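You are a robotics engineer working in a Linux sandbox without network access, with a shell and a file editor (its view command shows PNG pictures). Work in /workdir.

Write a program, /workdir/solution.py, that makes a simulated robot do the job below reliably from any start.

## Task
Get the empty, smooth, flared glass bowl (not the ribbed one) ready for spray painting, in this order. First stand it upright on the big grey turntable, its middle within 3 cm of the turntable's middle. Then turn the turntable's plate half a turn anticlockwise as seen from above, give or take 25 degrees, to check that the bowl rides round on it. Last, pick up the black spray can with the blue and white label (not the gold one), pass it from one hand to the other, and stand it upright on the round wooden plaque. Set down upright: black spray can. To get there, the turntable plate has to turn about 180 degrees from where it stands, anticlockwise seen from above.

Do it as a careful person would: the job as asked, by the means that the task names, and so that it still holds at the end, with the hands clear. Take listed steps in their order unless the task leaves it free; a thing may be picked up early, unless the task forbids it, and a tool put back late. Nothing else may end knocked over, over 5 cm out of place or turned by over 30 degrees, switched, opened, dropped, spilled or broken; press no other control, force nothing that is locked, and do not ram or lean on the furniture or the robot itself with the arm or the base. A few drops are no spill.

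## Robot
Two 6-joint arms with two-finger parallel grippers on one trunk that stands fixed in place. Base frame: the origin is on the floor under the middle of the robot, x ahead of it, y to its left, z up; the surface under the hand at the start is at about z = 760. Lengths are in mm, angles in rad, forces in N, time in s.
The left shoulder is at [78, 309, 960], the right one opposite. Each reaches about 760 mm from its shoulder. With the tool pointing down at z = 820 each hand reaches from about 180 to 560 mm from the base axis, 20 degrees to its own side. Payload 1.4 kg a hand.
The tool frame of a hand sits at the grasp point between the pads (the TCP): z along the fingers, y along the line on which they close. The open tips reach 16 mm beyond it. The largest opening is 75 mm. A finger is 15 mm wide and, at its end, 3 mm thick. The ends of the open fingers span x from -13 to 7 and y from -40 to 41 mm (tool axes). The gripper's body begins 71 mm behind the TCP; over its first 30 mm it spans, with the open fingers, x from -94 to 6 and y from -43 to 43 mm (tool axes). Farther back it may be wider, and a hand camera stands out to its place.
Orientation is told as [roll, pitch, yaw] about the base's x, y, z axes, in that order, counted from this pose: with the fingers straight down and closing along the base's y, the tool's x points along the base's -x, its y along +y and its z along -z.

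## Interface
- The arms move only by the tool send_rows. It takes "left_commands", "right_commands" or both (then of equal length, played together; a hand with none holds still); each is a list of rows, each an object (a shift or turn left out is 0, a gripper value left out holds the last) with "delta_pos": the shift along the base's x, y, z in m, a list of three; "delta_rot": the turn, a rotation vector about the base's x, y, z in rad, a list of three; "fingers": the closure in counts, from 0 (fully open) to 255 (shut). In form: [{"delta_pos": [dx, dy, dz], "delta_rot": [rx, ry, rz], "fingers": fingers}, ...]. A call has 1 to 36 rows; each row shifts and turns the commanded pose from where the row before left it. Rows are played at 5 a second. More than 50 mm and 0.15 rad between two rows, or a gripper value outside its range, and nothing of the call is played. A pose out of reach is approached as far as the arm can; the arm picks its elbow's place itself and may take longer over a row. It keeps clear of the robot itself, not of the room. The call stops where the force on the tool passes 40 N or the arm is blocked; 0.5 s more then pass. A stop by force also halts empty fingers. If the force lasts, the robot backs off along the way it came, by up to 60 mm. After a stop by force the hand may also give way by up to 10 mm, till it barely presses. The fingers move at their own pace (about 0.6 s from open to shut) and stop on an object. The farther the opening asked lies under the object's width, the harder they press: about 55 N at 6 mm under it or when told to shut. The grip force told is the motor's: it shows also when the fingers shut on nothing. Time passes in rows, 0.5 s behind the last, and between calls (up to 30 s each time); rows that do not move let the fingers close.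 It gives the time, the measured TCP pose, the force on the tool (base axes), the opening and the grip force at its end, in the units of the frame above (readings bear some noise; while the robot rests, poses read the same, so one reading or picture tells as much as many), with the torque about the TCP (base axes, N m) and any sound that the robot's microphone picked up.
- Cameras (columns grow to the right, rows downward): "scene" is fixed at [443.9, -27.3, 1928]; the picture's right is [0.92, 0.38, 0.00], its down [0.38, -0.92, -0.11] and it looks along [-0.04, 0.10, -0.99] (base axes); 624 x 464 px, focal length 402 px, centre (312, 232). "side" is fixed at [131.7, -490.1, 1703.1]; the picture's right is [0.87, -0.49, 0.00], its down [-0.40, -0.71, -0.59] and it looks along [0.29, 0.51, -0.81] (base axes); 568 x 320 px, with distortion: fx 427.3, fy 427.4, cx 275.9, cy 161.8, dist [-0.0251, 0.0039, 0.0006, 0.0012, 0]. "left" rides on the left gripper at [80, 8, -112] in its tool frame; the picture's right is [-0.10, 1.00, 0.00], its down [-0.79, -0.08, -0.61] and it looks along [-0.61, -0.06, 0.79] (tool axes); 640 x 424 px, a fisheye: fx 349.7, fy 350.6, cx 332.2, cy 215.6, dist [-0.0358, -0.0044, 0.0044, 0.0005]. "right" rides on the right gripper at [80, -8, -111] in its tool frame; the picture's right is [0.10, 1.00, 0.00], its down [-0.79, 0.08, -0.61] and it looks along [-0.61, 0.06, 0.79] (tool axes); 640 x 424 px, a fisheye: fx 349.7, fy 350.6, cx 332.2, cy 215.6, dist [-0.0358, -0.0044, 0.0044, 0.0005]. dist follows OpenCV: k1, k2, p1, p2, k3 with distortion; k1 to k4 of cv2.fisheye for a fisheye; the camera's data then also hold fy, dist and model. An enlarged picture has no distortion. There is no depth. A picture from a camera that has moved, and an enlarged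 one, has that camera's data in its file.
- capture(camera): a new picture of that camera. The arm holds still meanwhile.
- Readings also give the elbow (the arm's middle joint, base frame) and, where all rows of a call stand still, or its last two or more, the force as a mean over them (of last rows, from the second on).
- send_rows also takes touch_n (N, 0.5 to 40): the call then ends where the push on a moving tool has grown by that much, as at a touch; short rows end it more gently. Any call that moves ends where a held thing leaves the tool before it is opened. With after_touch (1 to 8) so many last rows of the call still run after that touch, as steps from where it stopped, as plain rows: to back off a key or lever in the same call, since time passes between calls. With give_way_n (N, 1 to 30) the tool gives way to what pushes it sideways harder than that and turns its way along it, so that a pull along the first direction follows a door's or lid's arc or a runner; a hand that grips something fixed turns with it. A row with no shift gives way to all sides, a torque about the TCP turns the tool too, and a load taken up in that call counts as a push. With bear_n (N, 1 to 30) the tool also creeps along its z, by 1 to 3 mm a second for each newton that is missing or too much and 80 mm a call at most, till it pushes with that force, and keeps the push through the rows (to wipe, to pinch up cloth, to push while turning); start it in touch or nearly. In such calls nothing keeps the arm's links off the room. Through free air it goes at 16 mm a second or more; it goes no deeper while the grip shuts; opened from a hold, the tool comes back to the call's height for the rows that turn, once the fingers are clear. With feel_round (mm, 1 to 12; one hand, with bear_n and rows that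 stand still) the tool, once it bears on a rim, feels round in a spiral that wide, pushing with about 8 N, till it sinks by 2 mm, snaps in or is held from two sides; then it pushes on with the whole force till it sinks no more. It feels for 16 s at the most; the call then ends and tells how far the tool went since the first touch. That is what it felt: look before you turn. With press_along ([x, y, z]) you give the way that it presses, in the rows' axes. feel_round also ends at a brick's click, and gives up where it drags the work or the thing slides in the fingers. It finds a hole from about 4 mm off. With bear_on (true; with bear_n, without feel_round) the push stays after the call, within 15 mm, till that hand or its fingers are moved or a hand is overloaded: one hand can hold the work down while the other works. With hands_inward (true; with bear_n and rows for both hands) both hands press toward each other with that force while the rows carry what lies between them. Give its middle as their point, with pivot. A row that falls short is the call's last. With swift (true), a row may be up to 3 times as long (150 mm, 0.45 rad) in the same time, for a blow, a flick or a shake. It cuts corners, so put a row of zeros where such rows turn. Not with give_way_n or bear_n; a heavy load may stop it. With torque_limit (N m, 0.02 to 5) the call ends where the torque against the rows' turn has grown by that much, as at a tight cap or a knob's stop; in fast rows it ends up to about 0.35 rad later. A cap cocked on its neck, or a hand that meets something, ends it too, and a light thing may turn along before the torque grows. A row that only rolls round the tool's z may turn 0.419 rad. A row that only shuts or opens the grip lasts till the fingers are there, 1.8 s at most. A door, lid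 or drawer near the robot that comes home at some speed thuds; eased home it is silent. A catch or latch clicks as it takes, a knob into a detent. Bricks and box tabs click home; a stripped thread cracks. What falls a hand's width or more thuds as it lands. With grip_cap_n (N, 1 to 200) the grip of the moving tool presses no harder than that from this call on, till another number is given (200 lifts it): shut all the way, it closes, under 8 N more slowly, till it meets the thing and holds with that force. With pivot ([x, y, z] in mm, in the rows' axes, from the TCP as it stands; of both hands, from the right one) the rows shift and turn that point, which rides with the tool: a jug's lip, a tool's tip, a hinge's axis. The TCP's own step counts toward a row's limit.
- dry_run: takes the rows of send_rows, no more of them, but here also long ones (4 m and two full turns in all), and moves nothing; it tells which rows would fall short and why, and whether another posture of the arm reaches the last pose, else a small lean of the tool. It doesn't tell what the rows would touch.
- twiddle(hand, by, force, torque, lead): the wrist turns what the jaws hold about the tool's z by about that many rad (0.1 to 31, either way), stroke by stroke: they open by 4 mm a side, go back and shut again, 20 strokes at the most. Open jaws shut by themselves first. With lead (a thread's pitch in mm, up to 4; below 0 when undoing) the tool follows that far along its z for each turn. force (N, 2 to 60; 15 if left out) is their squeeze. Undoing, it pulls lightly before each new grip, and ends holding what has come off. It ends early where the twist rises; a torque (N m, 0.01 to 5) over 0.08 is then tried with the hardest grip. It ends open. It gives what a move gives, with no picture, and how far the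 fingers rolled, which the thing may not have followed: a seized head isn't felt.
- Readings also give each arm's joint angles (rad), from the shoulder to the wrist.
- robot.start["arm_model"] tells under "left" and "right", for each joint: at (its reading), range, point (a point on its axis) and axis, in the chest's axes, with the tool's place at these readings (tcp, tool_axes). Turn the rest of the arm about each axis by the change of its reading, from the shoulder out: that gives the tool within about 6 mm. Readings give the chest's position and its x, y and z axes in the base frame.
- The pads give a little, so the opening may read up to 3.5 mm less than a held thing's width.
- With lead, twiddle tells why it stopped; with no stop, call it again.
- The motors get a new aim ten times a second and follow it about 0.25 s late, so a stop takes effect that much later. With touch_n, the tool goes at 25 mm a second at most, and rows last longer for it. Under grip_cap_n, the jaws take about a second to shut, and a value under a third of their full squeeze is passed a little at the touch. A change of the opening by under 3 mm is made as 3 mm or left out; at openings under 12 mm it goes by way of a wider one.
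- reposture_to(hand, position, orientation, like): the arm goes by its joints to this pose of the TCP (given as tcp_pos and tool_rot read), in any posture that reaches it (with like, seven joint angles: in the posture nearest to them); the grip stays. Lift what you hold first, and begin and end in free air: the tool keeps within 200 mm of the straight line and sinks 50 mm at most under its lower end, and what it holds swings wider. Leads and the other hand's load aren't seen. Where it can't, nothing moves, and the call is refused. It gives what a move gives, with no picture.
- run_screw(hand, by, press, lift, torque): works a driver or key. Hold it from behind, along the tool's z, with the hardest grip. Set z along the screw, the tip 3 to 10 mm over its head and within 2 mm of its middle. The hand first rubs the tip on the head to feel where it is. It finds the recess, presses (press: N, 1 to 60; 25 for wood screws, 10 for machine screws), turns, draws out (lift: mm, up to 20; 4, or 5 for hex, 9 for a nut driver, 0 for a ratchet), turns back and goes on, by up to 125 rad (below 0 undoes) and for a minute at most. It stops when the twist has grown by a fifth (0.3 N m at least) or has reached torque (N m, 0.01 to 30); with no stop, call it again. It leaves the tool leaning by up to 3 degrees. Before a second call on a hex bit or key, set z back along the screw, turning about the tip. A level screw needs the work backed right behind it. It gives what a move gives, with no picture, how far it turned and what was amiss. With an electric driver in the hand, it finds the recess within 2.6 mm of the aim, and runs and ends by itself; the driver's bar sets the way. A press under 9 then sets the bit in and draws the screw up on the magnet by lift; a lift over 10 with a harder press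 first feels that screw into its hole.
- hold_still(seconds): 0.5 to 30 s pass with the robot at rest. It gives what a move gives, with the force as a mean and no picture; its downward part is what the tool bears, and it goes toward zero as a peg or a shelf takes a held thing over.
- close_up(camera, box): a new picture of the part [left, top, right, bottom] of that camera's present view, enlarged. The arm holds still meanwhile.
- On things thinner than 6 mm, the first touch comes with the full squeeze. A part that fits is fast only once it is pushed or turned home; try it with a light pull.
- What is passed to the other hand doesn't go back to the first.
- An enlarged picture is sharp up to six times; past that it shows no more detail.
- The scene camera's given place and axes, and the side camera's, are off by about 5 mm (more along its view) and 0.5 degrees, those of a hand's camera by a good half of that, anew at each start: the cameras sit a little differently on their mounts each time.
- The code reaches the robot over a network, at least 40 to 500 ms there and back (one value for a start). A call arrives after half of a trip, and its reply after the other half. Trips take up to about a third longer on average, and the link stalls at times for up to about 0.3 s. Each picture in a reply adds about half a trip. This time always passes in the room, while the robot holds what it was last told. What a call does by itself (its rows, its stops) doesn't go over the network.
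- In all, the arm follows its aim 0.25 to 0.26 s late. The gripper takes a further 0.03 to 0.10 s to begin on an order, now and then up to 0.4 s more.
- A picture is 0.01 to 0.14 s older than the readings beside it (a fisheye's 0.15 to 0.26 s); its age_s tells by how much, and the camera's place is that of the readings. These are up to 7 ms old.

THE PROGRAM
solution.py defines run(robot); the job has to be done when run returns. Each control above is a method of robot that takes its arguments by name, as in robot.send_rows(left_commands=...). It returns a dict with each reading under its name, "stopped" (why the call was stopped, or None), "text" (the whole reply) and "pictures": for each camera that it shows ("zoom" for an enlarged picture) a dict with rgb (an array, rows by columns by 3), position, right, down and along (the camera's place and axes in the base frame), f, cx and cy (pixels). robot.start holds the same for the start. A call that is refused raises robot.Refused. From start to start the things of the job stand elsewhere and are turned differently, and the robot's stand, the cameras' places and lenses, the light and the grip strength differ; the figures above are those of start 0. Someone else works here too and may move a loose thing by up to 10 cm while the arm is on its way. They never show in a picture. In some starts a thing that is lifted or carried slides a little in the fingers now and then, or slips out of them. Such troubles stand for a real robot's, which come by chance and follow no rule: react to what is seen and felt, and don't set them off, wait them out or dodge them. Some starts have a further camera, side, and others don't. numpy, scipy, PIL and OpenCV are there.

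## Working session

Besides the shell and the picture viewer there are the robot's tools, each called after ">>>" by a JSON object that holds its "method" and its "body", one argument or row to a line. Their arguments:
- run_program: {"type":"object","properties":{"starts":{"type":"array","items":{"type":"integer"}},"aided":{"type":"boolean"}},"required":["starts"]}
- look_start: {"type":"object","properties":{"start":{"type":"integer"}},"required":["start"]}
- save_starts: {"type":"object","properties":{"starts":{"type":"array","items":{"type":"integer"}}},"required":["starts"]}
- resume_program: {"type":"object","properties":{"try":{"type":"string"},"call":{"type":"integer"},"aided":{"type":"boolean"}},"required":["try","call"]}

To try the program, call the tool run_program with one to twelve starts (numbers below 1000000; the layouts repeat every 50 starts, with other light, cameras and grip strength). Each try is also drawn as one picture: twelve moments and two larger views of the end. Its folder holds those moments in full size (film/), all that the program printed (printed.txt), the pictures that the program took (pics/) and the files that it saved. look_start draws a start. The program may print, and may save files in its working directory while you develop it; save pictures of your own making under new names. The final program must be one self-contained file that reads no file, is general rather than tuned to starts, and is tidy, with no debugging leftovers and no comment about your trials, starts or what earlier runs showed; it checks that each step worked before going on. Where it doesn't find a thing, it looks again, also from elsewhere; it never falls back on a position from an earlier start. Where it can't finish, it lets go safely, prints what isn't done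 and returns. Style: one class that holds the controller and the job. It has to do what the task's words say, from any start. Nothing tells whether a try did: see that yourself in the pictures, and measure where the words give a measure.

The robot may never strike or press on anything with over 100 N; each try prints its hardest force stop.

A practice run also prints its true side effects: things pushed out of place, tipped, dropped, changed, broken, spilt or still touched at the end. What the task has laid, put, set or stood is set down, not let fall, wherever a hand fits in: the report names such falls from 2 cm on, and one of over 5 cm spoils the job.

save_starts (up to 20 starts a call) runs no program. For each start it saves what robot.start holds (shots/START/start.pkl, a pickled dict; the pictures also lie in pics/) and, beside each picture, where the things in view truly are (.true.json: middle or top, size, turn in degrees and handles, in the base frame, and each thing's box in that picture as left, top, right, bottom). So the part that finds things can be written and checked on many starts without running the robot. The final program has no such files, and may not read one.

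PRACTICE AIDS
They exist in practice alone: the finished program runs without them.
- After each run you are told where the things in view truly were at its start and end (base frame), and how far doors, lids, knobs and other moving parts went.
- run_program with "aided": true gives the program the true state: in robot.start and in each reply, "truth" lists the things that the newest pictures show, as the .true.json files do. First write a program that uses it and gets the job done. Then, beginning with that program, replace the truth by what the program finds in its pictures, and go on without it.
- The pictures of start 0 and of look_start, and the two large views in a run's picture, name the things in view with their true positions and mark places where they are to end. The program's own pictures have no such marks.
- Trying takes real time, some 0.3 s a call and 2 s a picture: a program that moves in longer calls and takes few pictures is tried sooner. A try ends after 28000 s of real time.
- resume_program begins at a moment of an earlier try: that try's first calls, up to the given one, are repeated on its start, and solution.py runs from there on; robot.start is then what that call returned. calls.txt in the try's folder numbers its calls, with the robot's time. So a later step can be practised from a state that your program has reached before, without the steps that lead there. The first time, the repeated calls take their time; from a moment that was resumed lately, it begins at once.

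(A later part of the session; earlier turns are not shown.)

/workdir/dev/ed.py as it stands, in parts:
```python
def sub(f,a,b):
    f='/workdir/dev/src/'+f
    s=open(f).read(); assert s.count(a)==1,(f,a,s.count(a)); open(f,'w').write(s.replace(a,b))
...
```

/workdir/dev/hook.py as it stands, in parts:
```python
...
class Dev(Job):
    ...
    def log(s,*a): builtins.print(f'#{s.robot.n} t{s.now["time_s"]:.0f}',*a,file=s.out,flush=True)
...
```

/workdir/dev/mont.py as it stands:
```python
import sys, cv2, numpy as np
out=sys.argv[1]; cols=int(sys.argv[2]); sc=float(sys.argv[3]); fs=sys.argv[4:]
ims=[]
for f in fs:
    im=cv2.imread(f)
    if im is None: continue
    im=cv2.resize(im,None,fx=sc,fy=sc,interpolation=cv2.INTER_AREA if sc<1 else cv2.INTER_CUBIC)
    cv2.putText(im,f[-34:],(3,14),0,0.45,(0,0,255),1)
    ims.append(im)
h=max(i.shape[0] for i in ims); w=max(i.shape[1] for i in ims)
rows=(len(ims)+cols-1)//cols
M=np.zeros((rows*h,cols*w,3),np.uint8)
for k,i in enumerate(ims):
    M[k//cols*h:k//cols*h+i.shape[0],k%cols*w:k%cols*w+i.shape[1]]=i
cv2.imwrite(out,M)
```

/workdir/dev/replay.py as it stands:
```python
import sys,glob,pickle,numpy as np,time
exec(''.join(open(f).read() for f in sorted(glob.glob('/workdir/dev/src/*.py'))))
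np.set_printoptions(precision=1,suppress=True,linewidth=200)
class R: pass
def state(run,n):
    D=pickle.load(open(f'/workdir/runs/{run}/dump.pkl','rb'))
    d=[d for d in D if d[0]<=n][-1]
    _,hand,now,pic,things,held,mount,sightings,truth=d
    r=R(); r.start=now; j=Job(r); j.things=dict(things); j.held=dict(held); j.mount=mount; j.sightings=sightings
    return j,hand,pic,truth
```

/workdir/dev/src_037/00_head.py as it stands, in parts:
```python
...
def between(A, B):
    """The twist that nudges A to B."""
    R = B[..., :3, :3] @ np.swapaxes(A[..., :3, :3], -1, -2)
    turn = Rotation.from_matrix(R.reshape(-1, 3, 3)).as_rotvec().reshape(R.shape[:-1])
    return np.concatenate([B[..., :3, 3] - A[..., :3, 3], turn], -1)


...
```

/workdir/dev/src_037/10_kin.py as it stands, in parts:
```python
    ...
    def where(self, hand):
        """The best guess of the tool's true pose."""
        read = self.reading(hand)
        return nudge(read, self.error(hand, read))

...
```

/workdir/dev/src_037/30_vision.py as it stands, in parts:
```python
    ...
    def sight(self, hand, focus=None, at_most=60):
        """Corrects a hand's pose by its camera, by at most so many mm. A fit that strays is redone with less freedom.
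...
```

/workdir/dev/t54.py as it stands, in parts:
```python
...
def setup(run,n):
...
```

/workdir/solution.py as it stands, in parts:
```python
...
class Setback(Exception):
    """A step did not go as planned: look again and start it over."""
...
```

```bash
cd /workdir/dev; cat src/45_survey.py src/50_plan.py
```

```text
    def ground(self, place, name):
        """The height at which a thing stands at a place."""
        if name in ("plate", "plaque"):
            return PLATE_TOP if name == "plate" else TABLE
        for under, radius, top in (("plate", PLATE_R, PLATE_TOP), ("plaque", PLAQUE_R - 6, PLAQUE_TOP)):
            if under in self.things and norm(place[:2] - self.things[under][:2, 3]) < radius:
                return top
        return TABLE

    def altitude(self, T, name):
        """How far a thing at the pose T, upright or not, is above what would bear it."""
        ground = self.ground(carry(T, [CENTRE_HEIGHT.get(name, 0) * UP])[0], name)
        return T[2, 3] - (BOWL_FOOT_R if name == "bowl" else CAN_R) * np.sin(lean(T)) - ground

    def at_an_edge(self, T):
        """Whether a bowl seen at the pose T may have its foot on the edge of the plate or the plaque."""
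        return any(abs(norm(T[:2, 3] - self.things[under][:2, 3]) - radius) < 70
                   for under, radius in (("plate", PLATE_R), ("plaque", PLAQUE_R)))

    def lettering(self, pic, T):
        """How well the top of a can at the pose T shows as plain black, with white print toward the trigger."""
        x, y = np.meshgrid(np.arange(HEAD_X[0] + 2, HEAD_X[1] - 2, 0.5), np.arange(2 - HEAD_Y, HEAD_Y - 2, 0.5))
        grey = self.sample(pic["rgb"], self.project(pic, carry(T, vec(x, y, CAN_H)))).mean(-1) + 20
        light = np.clip(grey / np.percentile(grey, 30) - 1.25, 0, 0.5) * 2
        printed = (np.abs(x + 13) < 6.5) & (np.abs(y) < 13)
        return light[printed].mean() - 3 * light[~printed].mean()

    def fit_tipped_bowl(self, pic, T):
        """Fits a bowl that leans or lies near the pose T by its rim and its foot. Returns its support and pose."""
        for shift, turn, seeds in ((5, 0.12, 1500), (2, 0.04, 100), (1.5, 0.02, 30)):
            rim, foot = carry(T, [BOWL_H * UP])[0], self.moved(self.ring(BOWL_FOOT_R, 0, 100), T)
            twist, _, found = self.align(pic, np.vstack([foot, self.outline("bowl", T, pic["eye"])]), rim,
                                         np.diag([shift, shift, 0.01, turn, turn, turn]) ** 2, seeds)
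            T = pose(rim + twist[:3], twist[3:]) @ pose(-rim) @ T
            T = raised(T, -self.altitude(T, "bowl"))
        return 0.45 * self.support(found[:len(foot)]) + 0.55 * self.support(found[len(foot):]), T

    def fit(self, pic, name, T):
        """Fits a thing that stands near the pose T to a scene picture. Returns its support and pose."""
        def step(T, shift, turn, seeds):
            spread = np.diag([shift, shift, 0.01, 1e-4, 1e-4, turn]) ** 2
            pivot = carry(T, [CAN_SHOULDER * UP])[0] if lies(T) else T[:3, 3]
            twist, _, found = self.align(pic, self.outline(name, T, pic["eye"]), pivot, spread, seeds)
            return self.support(found), pose(pivot + twist[:3], twist[3:]) @ pose(-pivot) @ T

        if name == "bowl" and tipped(T):
            return self.fit_tipped_bowl(pic, T)
        if name != "can":
            return step(step(T, 8, 1e-4, 400)[1], 1.5, 1e-4, 30)
        fits = [step(T @ spin(turn), 6, 0.2, 500) for turn in np.arange(12) * pi / 6]
        T = max(fits, key=lambda fit: fit[0] + self.lettering(pic, fit[1]))[1]
        fits = [step(T @ spin(turn), 1.5, 0.06, 100) for turn in (-0.2, -0.1, 0, 0.1, 0.2)]
        support, T = max(fits, key=lambda fit: fit[0])
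        return support * np.clip(self.can_looks(pic, T) / 0.6, 0, 1), T

    def inspect(self, name, T):
        """Looks closely for a thing near the pose T. Returns its support and pose."""
        height, radius = {"plate": (0, 140), "plaque": (6, 80), "bowl": (75, 115), "can": (135, 85)}[name]
        pic = self.close_up(carry(T, [height * UP])[0], 165 if lies(T) else radius, name != "can")
        if pic is None:
            return 0.0, T
        support, T = self.fit(pic, name, T)
        rise = -self.altitude(T, name)
        return self.fit(pic, name, raised(T, rise)) if abs(rise) > 1 else (support, T)

    def locate(self, pic, name, standing=True):
        """Finds a thing from a whole picture on. Returns its pose, or None. Only the can may have gone far."""
        last = self.things.get(name)
        if last is not None and standing and "tool" not in pic:
            support, T = self.inspect(name, upright((*last[:2, 3], self.ground(last[:3, 3], name)), last))
            if support > 0.5:
                return T
        if name == "can":
            places = self.can_places(pic) if standing else self.lying_can_places(pic)
        else:
            places = self.ring_places(pic, name) if standing else self.tipped_bowl_places(pic)
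            places = [(score, T) for score, T in places if last is None or norm(T[:2, 3] - last[:2, 3]) < STRAY]
        best, found = 0.2, None
        for score, T in places:
            if best < min(score, 1) - 0.15 or found is None:
                support, T = self.fit(pic, name, T) if "tool" in pic else self.inspect(name, T)
                if support > 0.5 and support * min(score, 1) > best:
                    best, found = support * min(score, 1), T
        return found

    def locate_slab(self, pic):
        """Finds the front edge of the robot's stand as the scene camera sees it."""
        x, y, z = SLAB_MIDDLE + SLAB_HALF
        z -= 2 * SLAB_HALF[2] * (pic["eye"][0] > x)
        edge = self.polyline([(x, -y, z), (x, y, z)], 8)
        grey = pic["rgb"].mean(-1).astype(np.float32)
        shifts = np.arange(-30, 31.0)
        profile = self.sample(grey, self.project(pic, edge[:, None, :3] + shifts[:, None] * [1, 0, 0]), np.nan)
        steps = np.nan_to_num(profile[:, 4:] - profile[:, :-4]).mean(0)
        if steps.max() > 10:
            self.slab = SLAB_MIDDLE + [shifts[2:-2][steps.argmax()], 0, 0]

    def tick_angle(self, pic):
        """The direction of the plate's red tick from its middle, or None where it doesn't show."""
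        colour = pic["rgb"].astype(np.float32)
        red = (colour[..., 0] - colour[..., 1:].max(-1)) / (colour[..., 0] + 30)
        turns, radii = np.arange(-pi, pi, 0.005), np.arange(99, 112, 2.0)[:, None]
        ring = self.things["plate"][:3, 3] + vec(radii * np.cos(turns), radii * np.sin(turns), 0)
        redness = self.sample(red, self.project(pic, ring)).mean(0)
        redness -= (np.roll(redness, 12) + np.roll(redness, -12)) / 2
        return turns[redness.argmax()] if redness.max() > 0.06 else None

    # ------------------------------------------------------------------ choosing grasps

    @staticmethod
    def worry(room):
        """The cost of having only so much room."""
        return np.where(room > 2, 10 * np.exp(-np.maximum(room, 0) / 10), np.inf)

    def access(self, hand, name, T, lift=True, ignore=()):
        """The cost of coming to grasp poses T, or leaving them, and of lifting from there; more where a try failed."""
        ignore = (name, *ignore)
        room = self.room(hand, T, OPENING[name], ignore=ignore)
        good = room > 0
        for step in (backed(T[good], STANDOFF[name]), raised(T[good], CARRY_HEIGHT[name] + 5))[:1 + lift]:
            room[good] = np.minimum(room[good], self.room(hand, step, OPENING[name], ignore=ignore))
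        cost = self.worry(room)
        for failed in self.failed_grasps[hand]:
            cost = cost + 5 * (norm(between(failed, T) / ([30] * 3 + [0.5] * 3), axis=-1) < 1)
        return cost

    def strain(self, hand, A, B):
        """The cost of the wrist's change from tool poses A to B, and of passing the joints' ends on the way."""
        midway = nudge(A, np.multiply.outer([0.3, 0.5, 0.7], between(A, B)))
        beyond = np.clip(-self.leeway(hand, midway).min(0) / 8, 0, 12)
        return ((self.joints(hand, A) - self.joints(hand, B))[..., 3:] ** 2).sum(-1) / 8 + beyond

    @staticmethod
    def bowl_grasps():
        """Pinches of the bowl's wall under its rim (the camera to either side, by turns about its axis)."""
        return spin(TURNS) @ tool((-79, 0, 81), 0, BOWL_FLARE, np.array([[-pi / 2], [pi / 2]])) @ pose((8, 0, 0))

    def can_grasps(self):
        """Grasps of the can (kinds by turns about its axis), their costs, and which kinds are by the head.

        The head of an upright can is taken by its flat sides, the body from any side that is clear of the trigger."""
        lying = lies(self.things["can"])
        head = [(pitch, flip) for pitch in radians(np.arange(-80, 81, 10)) for flip in (0, pi)
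                if pitch * np.cos(flip) > -1.05]
        body = [(height, radians(dip), flip) for height in (105, 125, 145)
                for dip, flip in ((0, 0), (10, 0), (0, pi), (20, pi))]
        kinds = [tool((0, 0, 219), 0, pitch, flip) @ pose((3, 0, 0)) for pitch, flip in head]
        kinds += [tool((0 if lying else 7, 0, height), 0, pi / 2 - dip, flip) for height, dip, flip in body]
        costs = [pitch ** 2 / 2 for pitch, _ in head]
        costs += [abs(height - 130) / 30 + 2.5 * (flip == 0) for height, _, flip in body]
        grasps, by_head = spin(TURNS) @ np.array(kinds)[:, None], np.arange(len(kinds)) < len(head)
        top = np.vstack([TRIGGER, vec([-22, -6, 10], 0, 218, 20)])
        balls = self.gripper_balls(2 * CAN_R)
        apart = norm(carry(grasps, balls[:, :3])[..., None, :] - top[:, :3], axis=-1)
        room = (apart - top[:, 3] - balls[:, 3:]).min((2, 3))
        fitting = np.where(by_head[:, None], np.where((TURNS != 0) | lying, np.inf, 0), self.worry(room - 4))
        return grasps, np.array(costs)[:, None] + fitting, by_head

    def free_spots(self, name, spacing):
        """Poses on the bare table where a thing could stand, between places that are known to bear things."""
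        radius = BOWL_R if name == "bowl" else CAN_R + 20
        places = vec(*np.meshgrid(np.arange(210, 720, spacing), np.arange(-500, 501, spacing)), TABLE).reshape(-1, 3)
        places = np.vstack([places, vec(*self.things[name][:2, 3], TABLE)])
        places = places[Delaunay(self.footing).find_simplex(places[:, :2]) >= 0]
        room = self.clearance(places[:, None] + vec(0, 0, [5, 90, 180]), radius, ("table", name))
        colour = self.overview["rgb"].astype(np.float32)
        grey, warm = colour.mean(-1), (colour[..., 0] - colour[..., 2]) / (colour.mean(-1) + 20)
        usual = [np.median(self.sample(image, self.project(self.overview, places))) for image in (grey, warm)]
        odd = ((grey < 0.45 * usual[0]) | (np.abs(warm - usual[1]) > 0.15)).astype(np.float32)
        patch = np.vstack([self.ring(r, 0, 16)[:, :3] for r in (15, 30, 45)])
        share = self.sample(odd, self.project(self.overview, places[:, None] + patch), 1.0).mean(-1)
        own = norm(places[:, :2] - self.things[name][:2, 3], axis=1) < 30
        return pose(places[(room > 10) & ((share < 0.07) | own)])

    def reaches(self, hand, name, T, **room):
        """Whether an empty hand has a way to where it begins to close in on the grasp pose T."""
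        return self.free_route(hand, backed(T, STANDOFF[name]), gap=OPENING[name], **room) is not None

    def carry_way(self, hand, load, start, spot):
        """A way for a load from the tool pose start to above a spot: a level one, unless the load has to be righted."""
        goal = raised(spot, CARRY_HEIGHT[load[0]]) @ inv(load[1])
        if lies(start @ load[1]):
            return self.free_route(hand, goal, 20, start, gap=OPENING[load[0]], load=load, ignore=(load[0],))
        return self.level_route(hand, load, start, goal, gap=30, ignore=(load[0], "table"))

    def landing(self, hand, load, start, place):
        """The spot, turned as suits best, on which a load can be stood at a place from the tool pose start, or None."""
        turns = radians(np.arange(-180, 180, 4))
        spots = upright(place[:3, 3], start @ load[1]) @ spin(turns)
        costs = (self.access(hand, load[0], spots @ inv(load[1]), ignore=("plate", "plaque"))
                 + self.strain(hand, start, spots @ inv(load[1])) + 0.4 * np.abs(turns))
        for i in np.argsort(costs)[:12:4]:
            if costs[i] < np.inf and self.carry_way(hand, load, start, spots[i]) is not None:
                return spots[i]
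        return None

    def plan_move(self, name, spots, spot_costs=0.0, hands=tuple(SIDE)):
        """The best way to stand a thing on one of the spots with one hand: (cost, hand, grasp, pose at the end)."""
        grasps, costs = (self.bowl_grasps(), 0.0) if name == "bowl" else self.can_grasps()[:2]
        here, options = self.things[name], []
        lifted = raised(here if lies(here) else upright(here[:3, 3], here), CARRY_HEIGHT[name])
        for hand in hands:
            take = costs + np.maximum(self.access(hand, name, here @ grasps),
                                      self.worry(self.room(hand, lifted @ grasps, OPENING[name], ignore=(name,))))
            leave = self.access(hand, name, spots[:, None, None] @ grasps, ignore=("plate", "plaque"))
            twist = np.abs(wrap(TURNS - heading_of(here) - TURNS[:, None]))
            total = take[:, :, None] + leave[:, :, None] + 0.4 * twist + np.reshape(spot_costs, (-1, 1, 1, 1))
            s, k, i, j = np.nonzero(total < np.inf)
            total[s, k, i, j] += self.strain(hand, here @ grasps[k, i], spots[s] @ grasps[k, j])
            for index in np.argsort(total, axis=None)[:12]:
                s, k, i, j = np.unravel_index(index, total.shape)
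                options.append((total[s, k, i, j], hand, grasps[k, i], spots[s] @ spin(TURNS[j] - TURNS[i])))
        for cost, hand, grasp, end in sorted(options, key=lambda option: option[0]):
            if (cost < np.inf and self.carry_way(hand, (name, inv(grasp)), lifted @ grasp, end) is not None
                    and self.reaches(hand, name, here @ grasp)):
                return cost, hand, grasp, end
        return np.inf, None, None, None

    def can_spot(self):
        """The pose nearest to the plaque's middle where the can has room to stand."""
        shifts = vec(*np.meshgrid(*[np.arange(-36, 37, 2.0)] * 2), 0).reshape(-1, 3)
        places = self.things["plaque"][:3, 3] + shifts + (PLAQUE_TOP - TABLE) * UP
        room = self.clearance(places[:, None] + vec(0, 0, [33, 60, 90, 150]), CAN_R, ("table", "plaque", "can"))
        return pose(places[np.argmin(norm(shifts, axis=1) + 4 * np.maximum(6 - room, 0))])

    def plan_pass(self):
        """The best way to pass the can: (giver, its grasp, the can's pose at the meeting, the taker's grasp)."""
        every, costs, by_head = self.can_grasps()
        kind, turn = np.nonzero(costs < np.inf)
        grasps, here, goal = every[kind, turn], self.things["can"], self.can_spot()
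        spots = raised(np.vstack([self.free_spots("can", 45), goal[None]]), CARRY_HEIGHT["can"])
        meetings = (spots[:, None] @ spin(TURNS)).reshape(-1, 4, 4)
        detour = (cdist(meetings[:, :2, 3], [here[:2, 3], goal[:2, 3]]).sum(1) / 400
                  + 0.3 * np.abs(wrap(heading_of(meetings) - heading_of(here))))
        meet = {hand: self.access(hand, "can", spots[:, None, None] @ every, False, ("arm",))
                [:, kind, (np.arange(len(TURNS))[:, None] + turn) % len(TURNS)].reshape(len(meetings), -1)
                + costs[kind, turn] for hand in SIDE}
        options = []
        for giver, taker in OTHER.items():
            give = meet[giver] + self.access(giver, "can", here @ grasps) + 1.5 * ~by_head[kind] + detour[:, None]
            get, ends = meet[taker].copy(), self.access(taker, "can", goal @ every, ignore=("plaque",))
            m, a = np.nonzero(give < np.inf)
            give[m, a] += self.strain(giver, here @ grasps[a], meetings[m] @ grasps[a])
            for k in range(len(every)):
                m, b = np.nonzero((get < np.inf) & (kind == k))
                good = np.argsort(ends[k])[:8]
                onward = self.strain(taker, (meetings[m] @ grasps[b])[:, None], goal @ every[k, good]) + ends[k, good]
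                get[m, b] += onward.min(1)
            odds = give + get.min(1, keepdims=True) - self.rng.gumbel(size=give.shape)
            m, a = np.unravel_index(np.argsort(odds, axis=None)[:800].repeat(3), give.shape)
            odds = np.where(by_head[kind[a], None] & by_head[kind], np.inf, get[m])
            b = (odds - self.rng.gumbel(size=odds.shape)).argmin(1)
            room = self.between_hands(giver, meetings[m] @ grasps[a], meetings[m] @ grasps[b])
            total = give[m, a] + get[m, b] + self.worry(room - 4) + 50 * (giver == self.receiver)
            options += [(total[i], giver, grasps[a[i]], meetings[m[i]], grasps[b[i]]) for i in np.argsort(total)[:8]]
        for cost, giver, grasp, meeting, taking in sorted(options, key=lambda option: option[0]):
            start, spot = raised(here, CARRY_HEIGHT["can"]) @ grasp, raised(meeting, -CARRY_HEIGHT["can"])
            load, taker = ("can", inv(grasp)), OTHER[giver]
            holding = self.balls(giver, meeting @ grasp, OPEN_GAP, load)
            if (cost < np.inf and self.carry_way(giver, load, start, spot) is not None
                    and self.landing(taker, ("can", inv(taking)), meeting @ taking, goal) is not None
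                    and self.reaches(giver, "can", here @ grasp)
                    and self.reaches(taker, "can", meeting @ taking, other=holding, ignore=("can",))):
                return giver, grasp, meeting, taking
        raise Setback("there is no way to pass the can")

    def between_hands(self, giver, giving, taking):
        """The room between the arms at pairs of grasps, while one comes to the can and the other then leaves it."""
        depths = np.array([0, STANDOFF["can"]])
        first, sizes = self.balls(giver, backed(giving[:, None], depths))
        second, radii = self.balls(OTHER[giver], backed(taking[:, None], depths))
        reach = np.tile(sizes, 2)[:, None] + np.tile(radii, 2)
        return np.array([(cdist(np.vstack(a), np.vstack(b)) - reach).min() for a, b in zip(first, second)])

    def plan_stroke(self, angle):
        """The best stroke of shut fingertips on the plate's rim toward a turn by this angle: (hand, tool poses)."""
        step = radians(5)
        turns = np.sign(angle) * step * np.arange(72)
        count = min(int(abs(angle) / step) + 1, 19)
        ways = np.array([tool((-104, 0, 0), slant, tilt, roll) @ pose((0, 0, -16))
                         for slant in (-0.6, -0.3, 0, 0.3, 0.6) for tilt in radians([20, 30, 40, 50])
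                         for roll in (-pi / 2, pi / 2, pi)])
        T = self.things["plate"] @ spin(turns)[None] @ ways[:, None]
        options = []
        for hand in SIDE:
            room = np.minimum(self.room(hand, T, 0, ignore=("plate",)), self.room(hand, raised(T, 35), 0))
            worst = cost = self.worry(room - 5) + 0.3 * np.abs(np.arccos(-T[..., 2, 2]) - 0.6)
            for length in range(1, count + 1):
                worst = np.maximum(worst, np.roll(cost, -length, axis=1))
                way, first = np.unravel_index(worst.argmin(), worst.shape)
                options.append((worst.min() + 4 * count / length, hand, ways[way], turns[first], length * step))
        for cost, hand, way, first, length in sorted(options, key=lambda option: option[0]):
            turns = first + np.sign(angle) * np.linspace(0, min(length, abs(angle)), int(length / 0.05) + 3)
            stroke = self.things["plate"] @ spin(turns) @ way
            if cost < np.inf and self.free_route(hand, raised(stroke[0], 35), gap=0) is not None:
                return hand, stroke
        raise Setback("neither hand can reach the plate's rim")
```

```bash
cd /workdir/dev; cat src/60_job.py; ls runs/../ 2>/dev/null; ls ../runs/037_start157
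```

```text
    # ------------------------------------------------------------------ handling things

    def take(self, hand, name, grasp):
        """Brings a hand to a grasp, guided by its camera, and shuts it."""
        goal = self.things[name] @ grasp
        self.failed_grasps[hand].append(goal)
        self.set_gap(hand, OPENING[name])
        self.travel(hand, backed(goal, STANDOFF[name]))
        self.engaged[hand] = name
        for share, doubt in ((1, 30), (0.6, 12), (0, 4.5)):
            stop = backed(goal, share * STANDOFF[name])
            self.settle(hand, stop, 8, tries=1)
            if not self.sight(hand, name, doubt) and share:
                raise Setback(f"the {name} is not where it was seen")
            self.settle(hand, stop, 4 if share == 1 else 2.5)
        if norm(between(self.where(hand), goal)[:3]) > 8:
            raise Setback(f"the {hand} hand does not get to the {name}")
        self.set_gap(hand, 0)
        width = 4 if name == "bowl" else 2 * (CAN_R if grasp[2, 3] < CAN_SHOULDER else HEAD_Y)
        if not max(width - 6, 0.8) < self.gap(hand) < width + 6:
            raise Setback(f"the fingers did not close well on the {name}")
        self.failed_grasps[hand].pop()
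        self.held[hand] = (name, inv(self.where(hand)) @ self.things[name])

    def load_pose(self, hand):
        return self.where(hand) @ self.held[hand][1]

    def level(self, hand, place, within=4):
        """Measures how the load sits, and brings it upright to a place, turned a little if the arm needs that."""
        self.sight_load(hand)
        load, turns = self.held[hand], np.linspace(-0.3, 0.3, 7)
        goals = upright(place, self.load_pose(hand)) @ spin(turns) @ inv(load[1])
        room = self.room(hand, goals, self.gap(hand), load, ("table", *WORK))
        self.settle(hand, goals[np.argmax(np.minimum(room, 8) - 20 * np.abs(turns))], within)

    def lift(self, hand):
        """Takes up the load's weight and brings it to its carrying height, level unless it was lying."""
        name, T = self.held[hand][0], self.load_pose(hand)
        height = max(CARRY_HEIGHT[name] - self.altitude(T, name), 0)
        above = raised(self.where(hand), height)
        self.bear(hand, WEIGHT[name])
        self.settle(hand, above, 6, speed=6)
        if not lies(T):
            self.level(hand, T[:3, 3] + height * UP)

    def bring(self, hand, spot):
        """Carries the load, low and upright, to above a spot, in legs that make up for its sliding in the fingers."""
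        name, seat = self.held[hand]
        way = self.carry_way(hand, (name, seat), self.where(hand), spot)
        if way is None:
            raise Setback(f"there is no clear way for the {name}")
        for steps in np.array_split(np.arange(1, len(way)), len(way) // 8 + 1):
            if steps[0] > 1:
                self.sight_load(hand)
            leg = way[steps[0] - 1:steps[-1] + 1] @ seat @ inv(self.held[hand][1])
            self.settle(hand, leg[0], 9, tries=1)
            self.follow(hand, leg, 15)

    def set_down(self, hand, place):
        """Stands the load, which is above a place, on it and lets go."""
        self.level(hand, place + 12 * UP, 3)
        self.glide(hand, raised(self.where(hand), place[2] - self.load_pose(hand)[2, 3]), 3)
        self.let_go(hand)

    def let_go(self, hand):
        """Hands the load's weight over to what is under it, and draws the hand back. A load that sinks on is kept."""
        name, start = self.held[hand][0], self.where(hand)
        self.relax(hand)
        if self.relax(hand) > 10:
            self.burden[hand] = WEIGHT[name]
            self.glide(hand, raised(start, 12), 5)
            raise Setback(f"nothing bears the {name} here")
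        self.disown(hand)
        self.back_off(hand)

    def disown(self, hand):
        """Notes that a hand's load now stands under where it was held."""
        name, T = self.held[hand][0], self.load_pose(hand)
        self.things[name] = upright((*T[:2, 3], self.ground(T[:3, 3], name)), T)
        self.held[hand] = None

    def back_off(self, hand):
        """Opens a hand that is at a thing and draws it back without brushing the thing."""
        name, here = self.engaged[hand], self.where(hand)
        self.held[hand] = None
        if name in OPENING:
            self.set_gap(hand, OPENING[name])
        self.engaged[hand] = None
        if name:
            self.bear(hand, 0)
        if name == "can":
            self.leave_can(hand, here)
        elif name == "bowl":
            self.settle(hand, here, 2.5, tries=2)
            self.glide(hand, backed(here, STANDOFF[name]), 9)
        elif name:
            self.glide(hand, raised(here, 35), 9)

    def leave_can(self, hand, start):
        """Draws open fingers back from the can in steps, keeping it midway between them by sight."""
        can = inv(start) @ self.things["can"]
        abreast = can[:3, 3] - (can[:3, 3] @ can[:3, 2]) * can[:3, 2]
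        start = start @ pose((0, np.clip(abreast[1], -6, 6), 0))
        for depth in (0, 16):
            self.settle(hand, backed(start, depth), 4, speed=5, tries=1)
            self.sight(hand, "can", 9)
            self.settle(hand, backed(start, depth), 1.5, tries=2)
        self.glide(hand, backed(start, STANDOFF["can"]), 7)

    def has_moved(self, name):
        """Looks whether a thing has been moved, and notes where to. One that is hidden counts as unmoved."""
        T = self.locate(self.scene_picture(without_can=True), name)
        if T is None or not 6 < norm(T[:2, 3] - self.things[name][:2, 3]) < 130:
            return False
        self.things[name] = T
        return True

    def deliver(self, hand, under):
        """Stands the load on the plate or the plaque, following this if it is moved meanwhile."""
        self.has_moved(under)
        for _ in range(4):
            place = self.things[under] if under == "plate" else self.can_spot()
            spot = self.landing(hand, self.held[hand], self.where(hand), place)
            if spot is None:
                break
            self.bring(hand, spot)
            if self.sight(hand, under, 20) or not self.has_moved(under):
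                return self.set_down(hand, spot[:3, 3])
        raise Setback(f"the {hand} hand cannot bring the {self.held[hand][0]} to the {under}")

    def stand_on_table(self, hand, spot):
        """Carries the load to a free spot of the table and stands it there."""
        self.bring(hand, spot)
        self.sight(hand)
        self.set_down(hand, spot[:3, 3])

    def put_aside(self, hand):
        """Stands a hand's load on a free spot of the table nearby, or else right where it is."""
        name = self.held[hand][0]
        self.lift(hand)
        here, spots = self.load_pose(hand)[:3, 3], self.free_spots(name, 20)
        for place in spots[np.argsort(norm(spots[:, :3, 3] - here, axis=1))[:60:12]]:
            spot = self.landing(hand, self.held[hand], self.where(hand), place)
            if spot is not None:
                return self.stand_on_table(hand, spot)
        self.set_down(hand, vec(*here[:2], self.ground(here, name)))

    def clear_hands(self):
        """Empties both hands without letting anything fall, and parks the arms."""
        for hand in SIDE:
            if self.held[hand] and not self.grips(hand):
                self.disown(hand)
                self.burden[hand] = 0.0
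        if all(self.held.values()):
            self.bear(self.giver, WEIGHT["can"])
            self.back_off(OTHER[self.giver])
        for hand in sorted(SIDE, key=lambda hand: bool(self.held[hand])):
            if self.held[hand]:
                self.park(OTHER[hand])
                self.put_aside(hand)
            self.back_off(hand)
        for hand in SIDE:
            self.park(hand)

    # ------------------------------------------------------------------ the job

    def find(self, name):
        """Finds a thing with the scene camera, or else with a hand's. The can may cover the plaque."""
        T = self.locate(self.overview, name)
        around = [self.things[name][:3, 3]] if name in self.things else []
        if T is None and name == "can":
            T = self.locate(self.overview, name, standing=False)
        if name == "bowl" and around and (T is None or self.at_an_edge(T)):
            fallen = self.locate(self.overview, name, standing=False)
            T = fallen if fallen is not None and tipped(fallen) else T
        if T is None and name == "plaque" and around:
            covered = cdist(carry(self.things["can"], spaced(0 * UP, CAN_H * UP)), around).min() < PLAQUE_R
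            T = self.things[name] if covered else None
        for place, hand in itertools.product(around + list(itertools.product((480, 280), (150, -250), [TABLE])), SIDE):
            if T is None:
                self.look_at(hand, np.array(place) + [(0, 0, 0), (80, 0, 0), (-80, 0, 0), (0, 80, 0), (0, -80, 0)])
                T = self.locate(self.hand_picture(hand), name)
                self.park(hand)
        if T is None:
            raise Setback(f"the {name} is nowhere to be seen")
        self.things[name] = T

    def find_tick(self):
        """Finds the direction of the plate's tick with the scene camera, or else with a hand's."""
        plate = self.things["plate"]
        pic = self.close_up(plate[:3, 3], 130)
        tick = self.tick_angle(pic) if pic else None
        for hand, side in itertools.product(("right", "left"), (1, -1)):
            if tick is None:
                self.look_at(hand, plate[:3, 3] + side * self.ring(100, 0, 12)[:7, :3])
                self.sight(hand, "plate")
                tick = self.tick_angle(self.hand_picture(hand))
                self.park(hand)
        if tick is None:
            raise Setback("the plate's tick does not show")
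        return tick

    def survey(self):
        """Finds the job's things and how far the plate has turned."""
        self.overview = self.scene_picture()
        if not self.things:
            self.locate_slab(self.overview)
            for score, T in self.ring_places(self.overview, "ribbed")[:1]:
                if score > 0.68:
                    self.things["ribbed"] = T
        for name in WORK:
            self.find(name)
        feet = [carry(T, self.ring(FOOT_R[name], 0, 12)[:, :3])[:, :2] for name, T in self.things.items()]
        self.footing = np.vstack([self.footing, *feet])
        tick = self.find_tick()
        if self.first_tick is None:
            self.first_tick = tick
        self.turned = wrap(tick - self.first_tick - 2) + 2

    def place_bowl(self):
        """Stands the bowl on the plate, or first where a hand that reaches the plate can take it."""
        plate = self.things["plate"]
        cost, hand, grasp, spot = self.plan_move("bowl", plate[None])
        direct = cost < 3
        if not direct:
            spots, grasps = self.free_spots("bowl", 30), self.bowl_grasps()
            onward = np.min([self.access(h, "bowl", spots[:, None, None] @ grasps).min((1, 2))
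                             + self.access(h, "bowl", plate @ grasps, ignore=("plate",)).min() for h in SIDE], 0)
            away = norm(spots[:, :2, 3] - self.things["bowl"][:2, 3], axis=1)
            staged = self.plan_move("bowl", spots, onward + norm(spots[:, :2, 3] - plate[:2, 3], axis=1) / 150
                                    + 10 * (away < 50))
            direct = cost <= staged[0]
            if not direct:
                cost, hand, grasp, spot = staged
        if hand is None:
            raise Setback("neither hand can move the bowl")
        self.take(hand, "bowl", grasp)
        self.lift(hand)
        if direct:
            self.deliver(hand, "plate")
        else:
            self.stand_on_table(hand, spot)

    def turn_plate(self):
        """Gives the plate one stroke with shut fingertips near its rim."""
        hand, way = self.plan_stroke(pi - self.turned)
        self.set_gap(hand, 0)
        self.travel(hand, raised(way[0], 35))
        self.engaged[hand] = "plate"
        if not self.sight(hand, "plate"):
            raise Setback("the plate is not where it was seen")
        self.settle(hand, raised(way[0], 10), 3)
        self.glide(hand, way[0], 4)
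        self.bear(hand, -PRESS)
        self.follow(hand, way, 8)
        self.back_off(hand)

    def right_can(self):
        """Stands a can that has fallen over on the table again, if possible with the hand that it was passed to."""
        spots = self.free_spots("can", 45)
        away = norm(spots[:, :3, 3] - self.things["can"][:3, 3], axis=1)
        for hands in ([self.receiver], SIDE) if self.receiver else (SIDE,):
            _, hand, grasp, spot = self.plan_move("can", spots, away / 150, hands)
            if hand:
                self.take(hand, "can", grasp)
                self.lift(hand)
                return self.stand_on_table(hand, spot)
        raise Setback("neither hand can stand the can up")

    def move_can(self):
        """Takes the can, passes it to the other hand unless that is done, and stands it on the plaque."""
        if lies(self.things["can"]):
            return self.right_can()
        if self.receiver:
            _, hand, grasp, _ = self.plan_move("can", self.can_spot()[None], hands=[self.receiver])
            if hand:
                self.take(hand, "can", grasp)
                self.lift(hand)
                return self.deliver(hand, "plaque")
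        self.giver, grasp, meeting, taking = self.plan_pass()
        giver, taker = self.giver, OTHER[self.giver]
        self.take(giver, "can", grasp)
        self.lift(giver)
        self.bring(giver, raised(meeting, -CARRY_HEIGHT["can"]))
        self.level(giver, meeting[:3, 3])
        self.things["can"] = self.load_pose(giver)
        self.take(taker, "can", taking)
        self.bear(giver, WEIGHT["can"] / 2)
        self.bear(taker, WEIGHT["can"])
        self.bear(giver, 0)
        self.receiver = taker
        self.back_off(giver)
        self.park(giver)
        self.level(taker, meeting[:3, 3])
        self.deliver(taker, "plaque")

    def steps_left(self):
        """What is still to do, in order, as (description, step)."""
        def stands(name, T, within):
            return norm(self.things[name][:2, 3] - T[:2, 3]) < within and not tipped(self.things[name])

        seen = self.first_tick is not None
        steps = [("the bowl is not on the turntable's middle", self.place_bowl,
                  seen and stands("bowl", self.things["plate"], 21)),
                 ("the plate has not made its half turn", self.turn_plate, abs(self.turned - pi) < radians(11)),
                 ("the can is not passed over and stood on the plaque", self.move_can,
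                  self.receiver and stands("can", self.can_spot(), 19))]
        return [(text, step) for text, step, done in steps if not done]

    def run(self):
        """Looks, does the first step that is still due, and looks again, till all is done."""
        for hand in SIDE:
            self.fit_mount(hand, self.robot.start["pictures"][hand])
        setbacks = []
        for rounds_left in range(ROUNDS, 0, -1):
            try:
                self.clear_hands()
                if len(setbacks) > 3 and len(set(setbacks[-4:])) == 1:
                    break
                self.survey()
                steps = self.steps_left()
                if not steps or rounds_left <= 3:
                    break
                for hand in SIDE:
                    if not self.sightings[hand]:
                        self.calibrate(hand)
                        self.park(hand)
                steps[0][1]()
                setbacks.clear()
            except Setback as setback:
                setbacks.append(str(setback))
                print(f"Setback: {setback}.")
        undone = "; ".join(text for text, _ in self.steps_left())
        print(f"Not done: {undone}." if undone else "Done.")


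def run(robot):
    Job(robot).run()
calls.txt
dump.pkl
film
film.png
log.txt
pics
printed.txt
solution.py
v014.jpg
v017.jpg
v021.jpg
v024.jpg
v029.jpg
v033.jpg
v036.jpg
v043.jpg
v051.jpg
v054.jpg
v057.jpg
v060.jpg
v062.jpg
v081.jpg
v094.jpg
v112.jpg
v129.jpg
v134.jpg
v137.jpg
v143.jpg
v146.jpg
v149.jpg
v155.jpg
v159.jpg
v162.jpg
v171.jpg
v176.jpg
v181.jpg
v186.jpg
v189.jpg
v192.jpg
v196.jpg
v205.jpg
v209.jpg
```

```bash
cd /workdir/dev; python3 mont.py /workdir/tmp/m157.png 3 0.8 ../runs/037_start157/v081.jpg ../runs/037_start157/v094.jpg ../runs/037_start157/v112.jpg
```

```text
(no output)
```

View /workdir/tmp/m157.png

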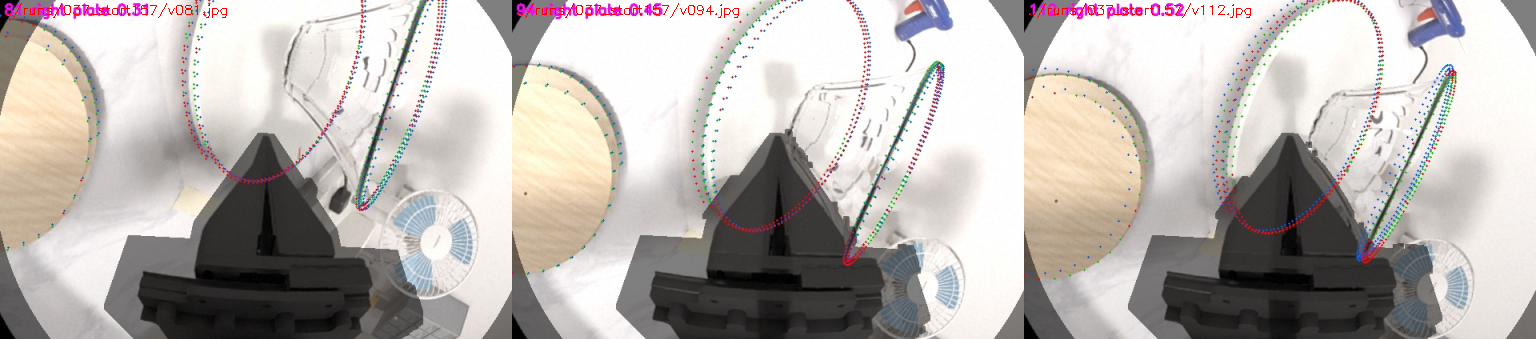

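```bash
cd /workdir/runs; python3 - <<'E'
import glob,re,collections,numpy as np
S=collections.defaultdict(list)
for f in sorted(glob.glob('0[23]*/log.txt')):
    if int(f[:3])<23: continue
    ctx=''
    for l in open(f):
        m=re.match(r'#\d+ t\d+ (TURN_PLATE|TAKE|DELIVER|CALIBRATE|LET_GO)',l)
        if m: ctx=m.group(1)
        m=re.search(r'SIGHT (\w+) (\w+) sup ([\d.]+)( REJECTED)?',l)
        if m: S[ctx,m.group(2)].append((float(m.group(3)),bool(m.group(4)),f[:-8],l.split()[0]))
for k,v in S.items():
    s=np.array([x[0] for x in v]); print(k,len(v),np.percentile(s,[0,2,10,50]).round(2),'rej',sum(x[1] for x in v))
    print('    ',[(x[0],x[1],x[2],x[3]) for x in sorted(v)[:6]])
E
```

```text
('CALIBRATE', 'None') 288 [0.48 0.55 0.62 0.71] rej 0
     [(0.48, False, '023_start104', '#21'), (0.51, False, '034_start118', '#13'), (0.52, False, '027_start118', '#13'), (0.54, False, '025_start109', '#16'), (0.54, False, '037_start159', '#16'), (0.55, False, '023_start104', '#17')]
('TAKE', 'bowl') 282 [0.06 0.13 0.49 0.71] rej 34
     [(0.06, True, '035_start150', '#198'), (0.09, True, '035_start151', '#185'), (0.1, True, '035_start151', '#166'), (0.11, True, '035_start150', '#219'), (0.11, True, '035_start151', '#76'), (0.12, True, '035_start154', '#235')]
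('DELIVER', 'plate') 55 [0.52 0.55 0.64 0.74] rej 0
     [(0.52, False, '037_start158', '#62'), (0.55, False, '023_start104', '#56'), (0.59, False, '027_start121', '#57'), (0.61, False, '034_start128', '#62'), (0.62, False, '023_start112', '#56'), (0.63, False, '037_start162', '#58')]
('TURN_PLATE', 'plate') 138 [0.31 0.46 0.56 0.67] rej 1
     [(0.31, True, '037_start157', '#81'), (0.44, False, '026_start107', '#83'), (0.45, False, '037_start157', '#94'), (0.47, False, '026_start115', '#81'), (0.48, False, '027_start119', '#117'), (0.52, False, '037_start157', '#112')]
('TAKE', 'can') 470 [0.   0.6  0.68 0.8 ] rej 3
     [(0.0, True, '037_start163', '#148'), (0.46, False, '034_start130', '#178'), (0.49, False, '037_start158', '#177'), (0.5, False, '024_start101', '#62'), (0.5, False, '027_start121', '#163'), (0.53, False, '023_start80', '#174')]
('DELIVER', 'plaque') 60 [0.   0.   0.   0.13] rej 60
     [(0.0, True, '023_start63', '#184'), (0.0, True, '023_start80', '#243'), (0.0, True, '023_start89', '#182'), (0.0, True, '024_start101', '#182'), (0.0, True, '025_start100', '#185'), (0.0, True, '026_start107', '#278')]
('TAKE', 'None') 21 [0.   0.   0.   0.45] rej 4
     [(0.0, True, '025_start110', '#130'), (0.0, True, '026_start107', '#208'), (0.0, True, '026_start114', '#208'), (0.0, True, '035_start150', '#101'), (0.34, False, '025_start100', '#111'), (0.35, False, '025_start109', '#103')]
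('LET_GO', 'can') 46 [0.41 0.43 0.64 0.78] rej 4
     [(0.41, True, '034_start118', '#203'), (0.43, False, '034_start118', '#206'), (0.49, True, '034_start127', '#218'), (0.62, False, '037_start160', '#196'), (0.62, False, '037_start160', '#200'), (0.65, False, '034_start130', '#218')]
```

```bash
cd /workdir/dev; cat t54.py; cat ed.py; cat hook.py | head -120
```

```text
from replay import *
import lib,os,re
def setup(run,n):
    j,hand,pic,truth=state(run,n)
    fs=sorted(glob.glob(f'/workdir/runs/{run}/pics/*_{hand}.png'))
    for f in fs:
        q=lib.load_pic(f)
        if norm(q['position']-np.array(pic['position']))<0.05 : raw=q; break
    else: return None
    class Rb:
        def capture(s,camera): return {'pictures':{camera:raw}}
    j.robot=Rb(); j.pause=lambda *a,**k:None
    return j,hand
if __name__=='__main__':
  for n in (66,83):
    j,hand=setup('036_start157',n)
    al=j.align
    for k in (1,0.3,0.1,0.03):
        def align(pic,outline,pivot,spread,seeds=1500):
            r=al(pic,outline,pivot,spread*k,seeds); print('    ',k,r[0][:3],np.degrees(r[0][3:]),f'{j.support(r[2]):.2f}'); return r
        j.align=align; keep=list(j.sightings[hand])
        print(n,k,j.sight(hand,'bowl',12)); j.sightings[hand]=keep
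def sub(f,a,b):
    f='/workdir/dev/src/'+f
    s=open(f).read(); assert s.count(a)==1,(f,a,s.count(a)); open(f,'w').write(s.replace(a,b))
def method(f,name,new):
    """replace a whole method (with its decorator) by new text"""
    import re
    f='/workdir/dev/src/'+f; s=open(f).read()
    m=re.search(r'(    @staticmethod\n)?    def '+name+r'\(.*?\n(?=\n    (def|@|#)|\n\ndef |\n*\Z)',s,re.S); assert m,(f,name)
    open(f,'w').write(s[:m.start()]+new.lstrip('\n')+s[m.end():])
import pickle, traceback, builtins
np.set_printoptions(precision=1,suppress=True,linewidth=220)
NM={'plate':'turntable plate','plaque':'round wooden plaque','bowl':'flared bowl','can':'black spray paint can'}
def tw(t): return f'{t[:3]} {np.degrees(t[3:])}'
class Spy:
    def __init__(s,r): s.r=r; s.start=r.start; s.Refused=r.Refused; s.n=0; s.truth={}; s.last=None
    def __getattr__(s,k):
        f=getattr(s.r,k)
        def g(**kw):
            s.n+=1; o=f(**kw); s.last=o
            if o.get('pictures') and o.get('truth'): s.fresh={t['name']:t for t in o['truth']}; s.truth.update(s.fresh)
            return o
        return g
class Dev(Job):
    def __init__(s,r):
        super().__init__(Spy(r)); s.out=open('log.txt','w'); s.last_align=None; globals()['print']=s.say; s.dump=[]
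    def say(s,*a): s.log('SAY',*a); builtins.print(str(a[0])[:150],*a[1:])
    def log(s,*a): builtins.print(f'#{s.robot.n} t{s.now["time_s"]:.0f}',*a,file=s.out,flush=True)
    def tr(s,name,T):
        t=s.robot.truth.get(NM.get(name))
        if not t: return ''
        h={'bowl':47,'can':113.5,'plaque':6,'plate':-4}[name]
        return f'| vs true {carry(T,[(0,0,h)])[0]-t["centre"]} tilt {np.degrees(lean(T)):.1f}/{t.get("tilt")} z{t.get("foot_top_z",[0])[0]}'+(f' dyaw {np.degrees(wrap(heading_of(T)-radians(t["yaw"]))):.0f}' if name=='can' else '')
    def send(s,hand,targets,fingers=None,**kw):
        before=s.reading(hand); r=None; aim=getattr(s,'aim',None); s.aim=None
        try: super().send(hand,targets,fingers)
        except Setback as e: r=str(e); raise
        finally:
            o=s.now; q=s.joints(hand,s.reading(hand)); lead=s.joints(hand,targets[-1])-q; k=s.sag(hand,q,1.0)/FRICTION
            if len(targets)>1 or r or norm(between(before,s.reading(hand))[:3])>1.5:
                s.log(f'  {hand[0]} {len(targets)}r',f'f{fingers}' if fingers is not None else '','at',s.reading(hand)[:3,3].round(),'miss '+tw(between(aim,s.reading(hand))) if aim is not None else 'moved '+tw(between(before,s.reading(hand))),f'B{s.burden[hand]:.1f}/{(lead/FRICTION)@k/(k@k):.1f}','F',np.array(o[hand+'_force']).round(),'w',o[hand+'_grip_width'],r or '',{k:v for k,v in o.items() if not k.startswith(('left_','right_','chest','left joints','right joints')) and k not in('time_s','text','pictures','stopped','truth')} or '')
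    def anchor(s,hand,a,b):
        t=between(s.reading(hand),s.command[hand]); s.log(f'ANCHOR{a} {hand}',tw(t),f'{norm(t/([a]*3+[b]*3)):.2f}'); super().anchor(hand,a,b)
    def drive(s,hand,targets,burden=None):
        s.aim=targets[-1]; super().drive(hand,targets,burden)
    def align(s,pic,outline,pivot,spread,seeds=1500):
        r=super().align(pic,outline,pivot,spread,seeds); s.aligns=getattr(s,'aligns',[])[-3:]+[(pic,outline,pivot,r)]; return r
    def draw(s,tag,k):
        im=None
        for pic,outline,pivot,(t,_,found) in s.aligns[-k:]:
            if im is None:
                im=(255*(pic['rgb']/255.)**0.8).astype(np.uint8); im[pic['hidden']]//=2
                for u,v in s.drawn(pic,outline,pivot,np.zeros((1,6)))[0][0]:
                    if abs(u)+abs(v)<4000: cv2.circle(im,(int(u),int(v)),1,(0,90,255),-1)
            for (u,v),f in zip(s.drawn(pic,outline,pivot,t[None])[0][0],found):
                if abs(u)+abs(v)<4000: cv2.circle(im,(int(u),int(v)),1,(0,200,0) if f>0.5 else (255,0,0),-1)
        cv2.putText(im,f'{s.robot.n} {tag}',(5,18),0,0.6,(255,0,255),2); cv2.imwrite(f'v{s.robot.n:03d}.jpg',im[:,:,::-1])
    def hand_picture(s,hand):
        pic=super().hand_picture(hand)
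        s.dump.append((s.robot.n,hand,{k:v for k,v in s.now.items() if k not in('pictures','text')},{k:v for k,v in pic.items() if k not in('rgb','edges','hidden')},dict(s.things),dict(s.held),dict(s.mount),{h:list(v) for h,v in s.sightings.items()},dict(s.robot.truth)))
        return pic
    def sight(s,hand,focus=None,*a):
        T=s.where(hand); ok=super().sight(hand,focus,*a); r=s.support(s.aligns[-1][3][2])
        s.log(f"SIGHT {hand} {focus} sup {r:.2f}{'' if ok else ' REJECTED'} change",tw(between(T,s.where(hand))),'err',tw(s.error(hand,s.reading(hand))),s.tr(focus,s.things[focus]) if focus else ''); s.draw(f'{hand} {focus} {r:.2f}',2 if focus else 1); return ok
    def sight_load(s,hand,**kw):
        n,a=s.held[hand]; super().sight_load(hand); r=s.support(s.aligns[-1][3][2]); T=s.where(hand)
        s.log(f'LOAD {hand} {n} sup {r:.2f} change',tw(between(T@a,T@s.held[hand][1])),s.tr(n,T@s.held[hand][1])); s.draw(f'{hand} load {r:.2f}',2); return r
    def inspect(s,name,T):
        r=super().inspect(name,T); s.log(f'INSPECT {name} sup {r[0]:.2f} at',r[1][:3,3],s.tr(name,r[1])); return r
    def steps_left(s):
        r=super().steps_left(); s.log(f'TURN {np.degrees(s.turned):.1f} true',s.robot.truth.get('turntable plate',{}).get('now'),'left',len(r)); return r
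def traced(name):
    def f(s,*a,**k):
        s.log(name.upper(),*[x if isinstance(x,str) else (f'{x[:3,3]}z{x[:3,2]*10}' if getattr(x,'shape',0)==(4,4) else '') for x in a]); return getattr(Job,name)(s,*a,**k)
    setattr(Dev,name,f)
for n in 'take relax lift bring set_down let_go survey place_bowl turn_plate move_can deliver calibrate leave_can'.split():
    if hasattr(Job,n): traced(n)
def run(robot):
    j=Dev(robot)
    try: j.run()
    except Exception: j.log(traceback.format_exc()); builtins.print(traceback.format_exc()[-300:])
    pickle.dump(j.dump,open('dump.pkl','wb'))
```

```bash
cd /workdir/dev; cat > t60.py <<'E'
from t54 import *
for run,n in (('037_start157',81),('037_start157',94),('037_start157',112),('026_start107',83),('026_start115',81),('027_start119',117)):
    for focus in ('plate','bowl'):
        try: j,hand=setup(run,n)
        except Exception as e: print(run,n,repr(e)); break
        ft=j.fit_tool; sup=[]
        def fit_tool(*a):
            r=ft(*a); sup.append(round(r[2],2)); return r
        j.fit_tool=fit_tool
        T=j.where(hand); ok=j.sight(hand,focus); t=between(T,j.where(hand))
        print(run,n,focus,ok,sup,t[:3].round(1),np.degrees(t[3:]).round(1))
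E
python3 t60.py
```

```text
037_start157 81 plate False [0.41, 0.31] [0. 0. 0.] [0. 0. 0.]
037_start157 81 bowl True [0.59] [-3.1  4.9  2.1] [ 0.7 -0.2  0.5]
037_start157 94 plate True [0.45] [ 5.3 -3.4  4.6] [ 0.5 -0.1 -0.1]
037_start157 94 bowl True [0.55] [-1.7 -0.5  1.5] [ 0.5  0.1 -0. ]
037_start157 112 plate True [0.51] [-1.5  3.8 -1.1] [0.  0.2 0.2]
037_start157 112 bowl True [0.71] [-3.   2.7 -3.8] [-0.  -0.   0.1]
026_start107 83 plate True [0.44] [-4.1  1.4  3.8] [0.2 0.2 0. ]
026_start107 83 bowl True [0.69] [-3.4  2.5  1.6] [0.3 0.2 0.1]
026_start115 81 plate True [0.56] [-3.9  1.2 -0.9] [ 0.2 -0.3 -0.1]
026_start115 81 bowl True [0.78] [-6.1 -2.4 -2.1] [ 0.1  0.2 -0.3]
027_start119 117 plate True [0.49] [2.8 1.3 2. ] [-0.2  0.   0.2]
027_start119 117 bowl True [0.85] [-2.7  0.4 -0.1] [-0.  -0.  -0.1]
```

```bash
cd /workdir/dev; python3 - <<'E'
from ed import *
sub('60_job.py','''        if not self.sight(hand, "plate"):
            raise Setback("the plate is not where it was seen")''','''        if not (self.sight(hand, "plate") or self.sight(hand, "bowl")):
            raise Setback("the plate and its bowl are not where they were seen")''')
E
python3 build.py hook.py; awk 'length>120' src/*.py; python3 -m pyflakes ../solution.py 2>&1 | head
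```

```text
1683 lines
python3.13: No module named pyflakes
```

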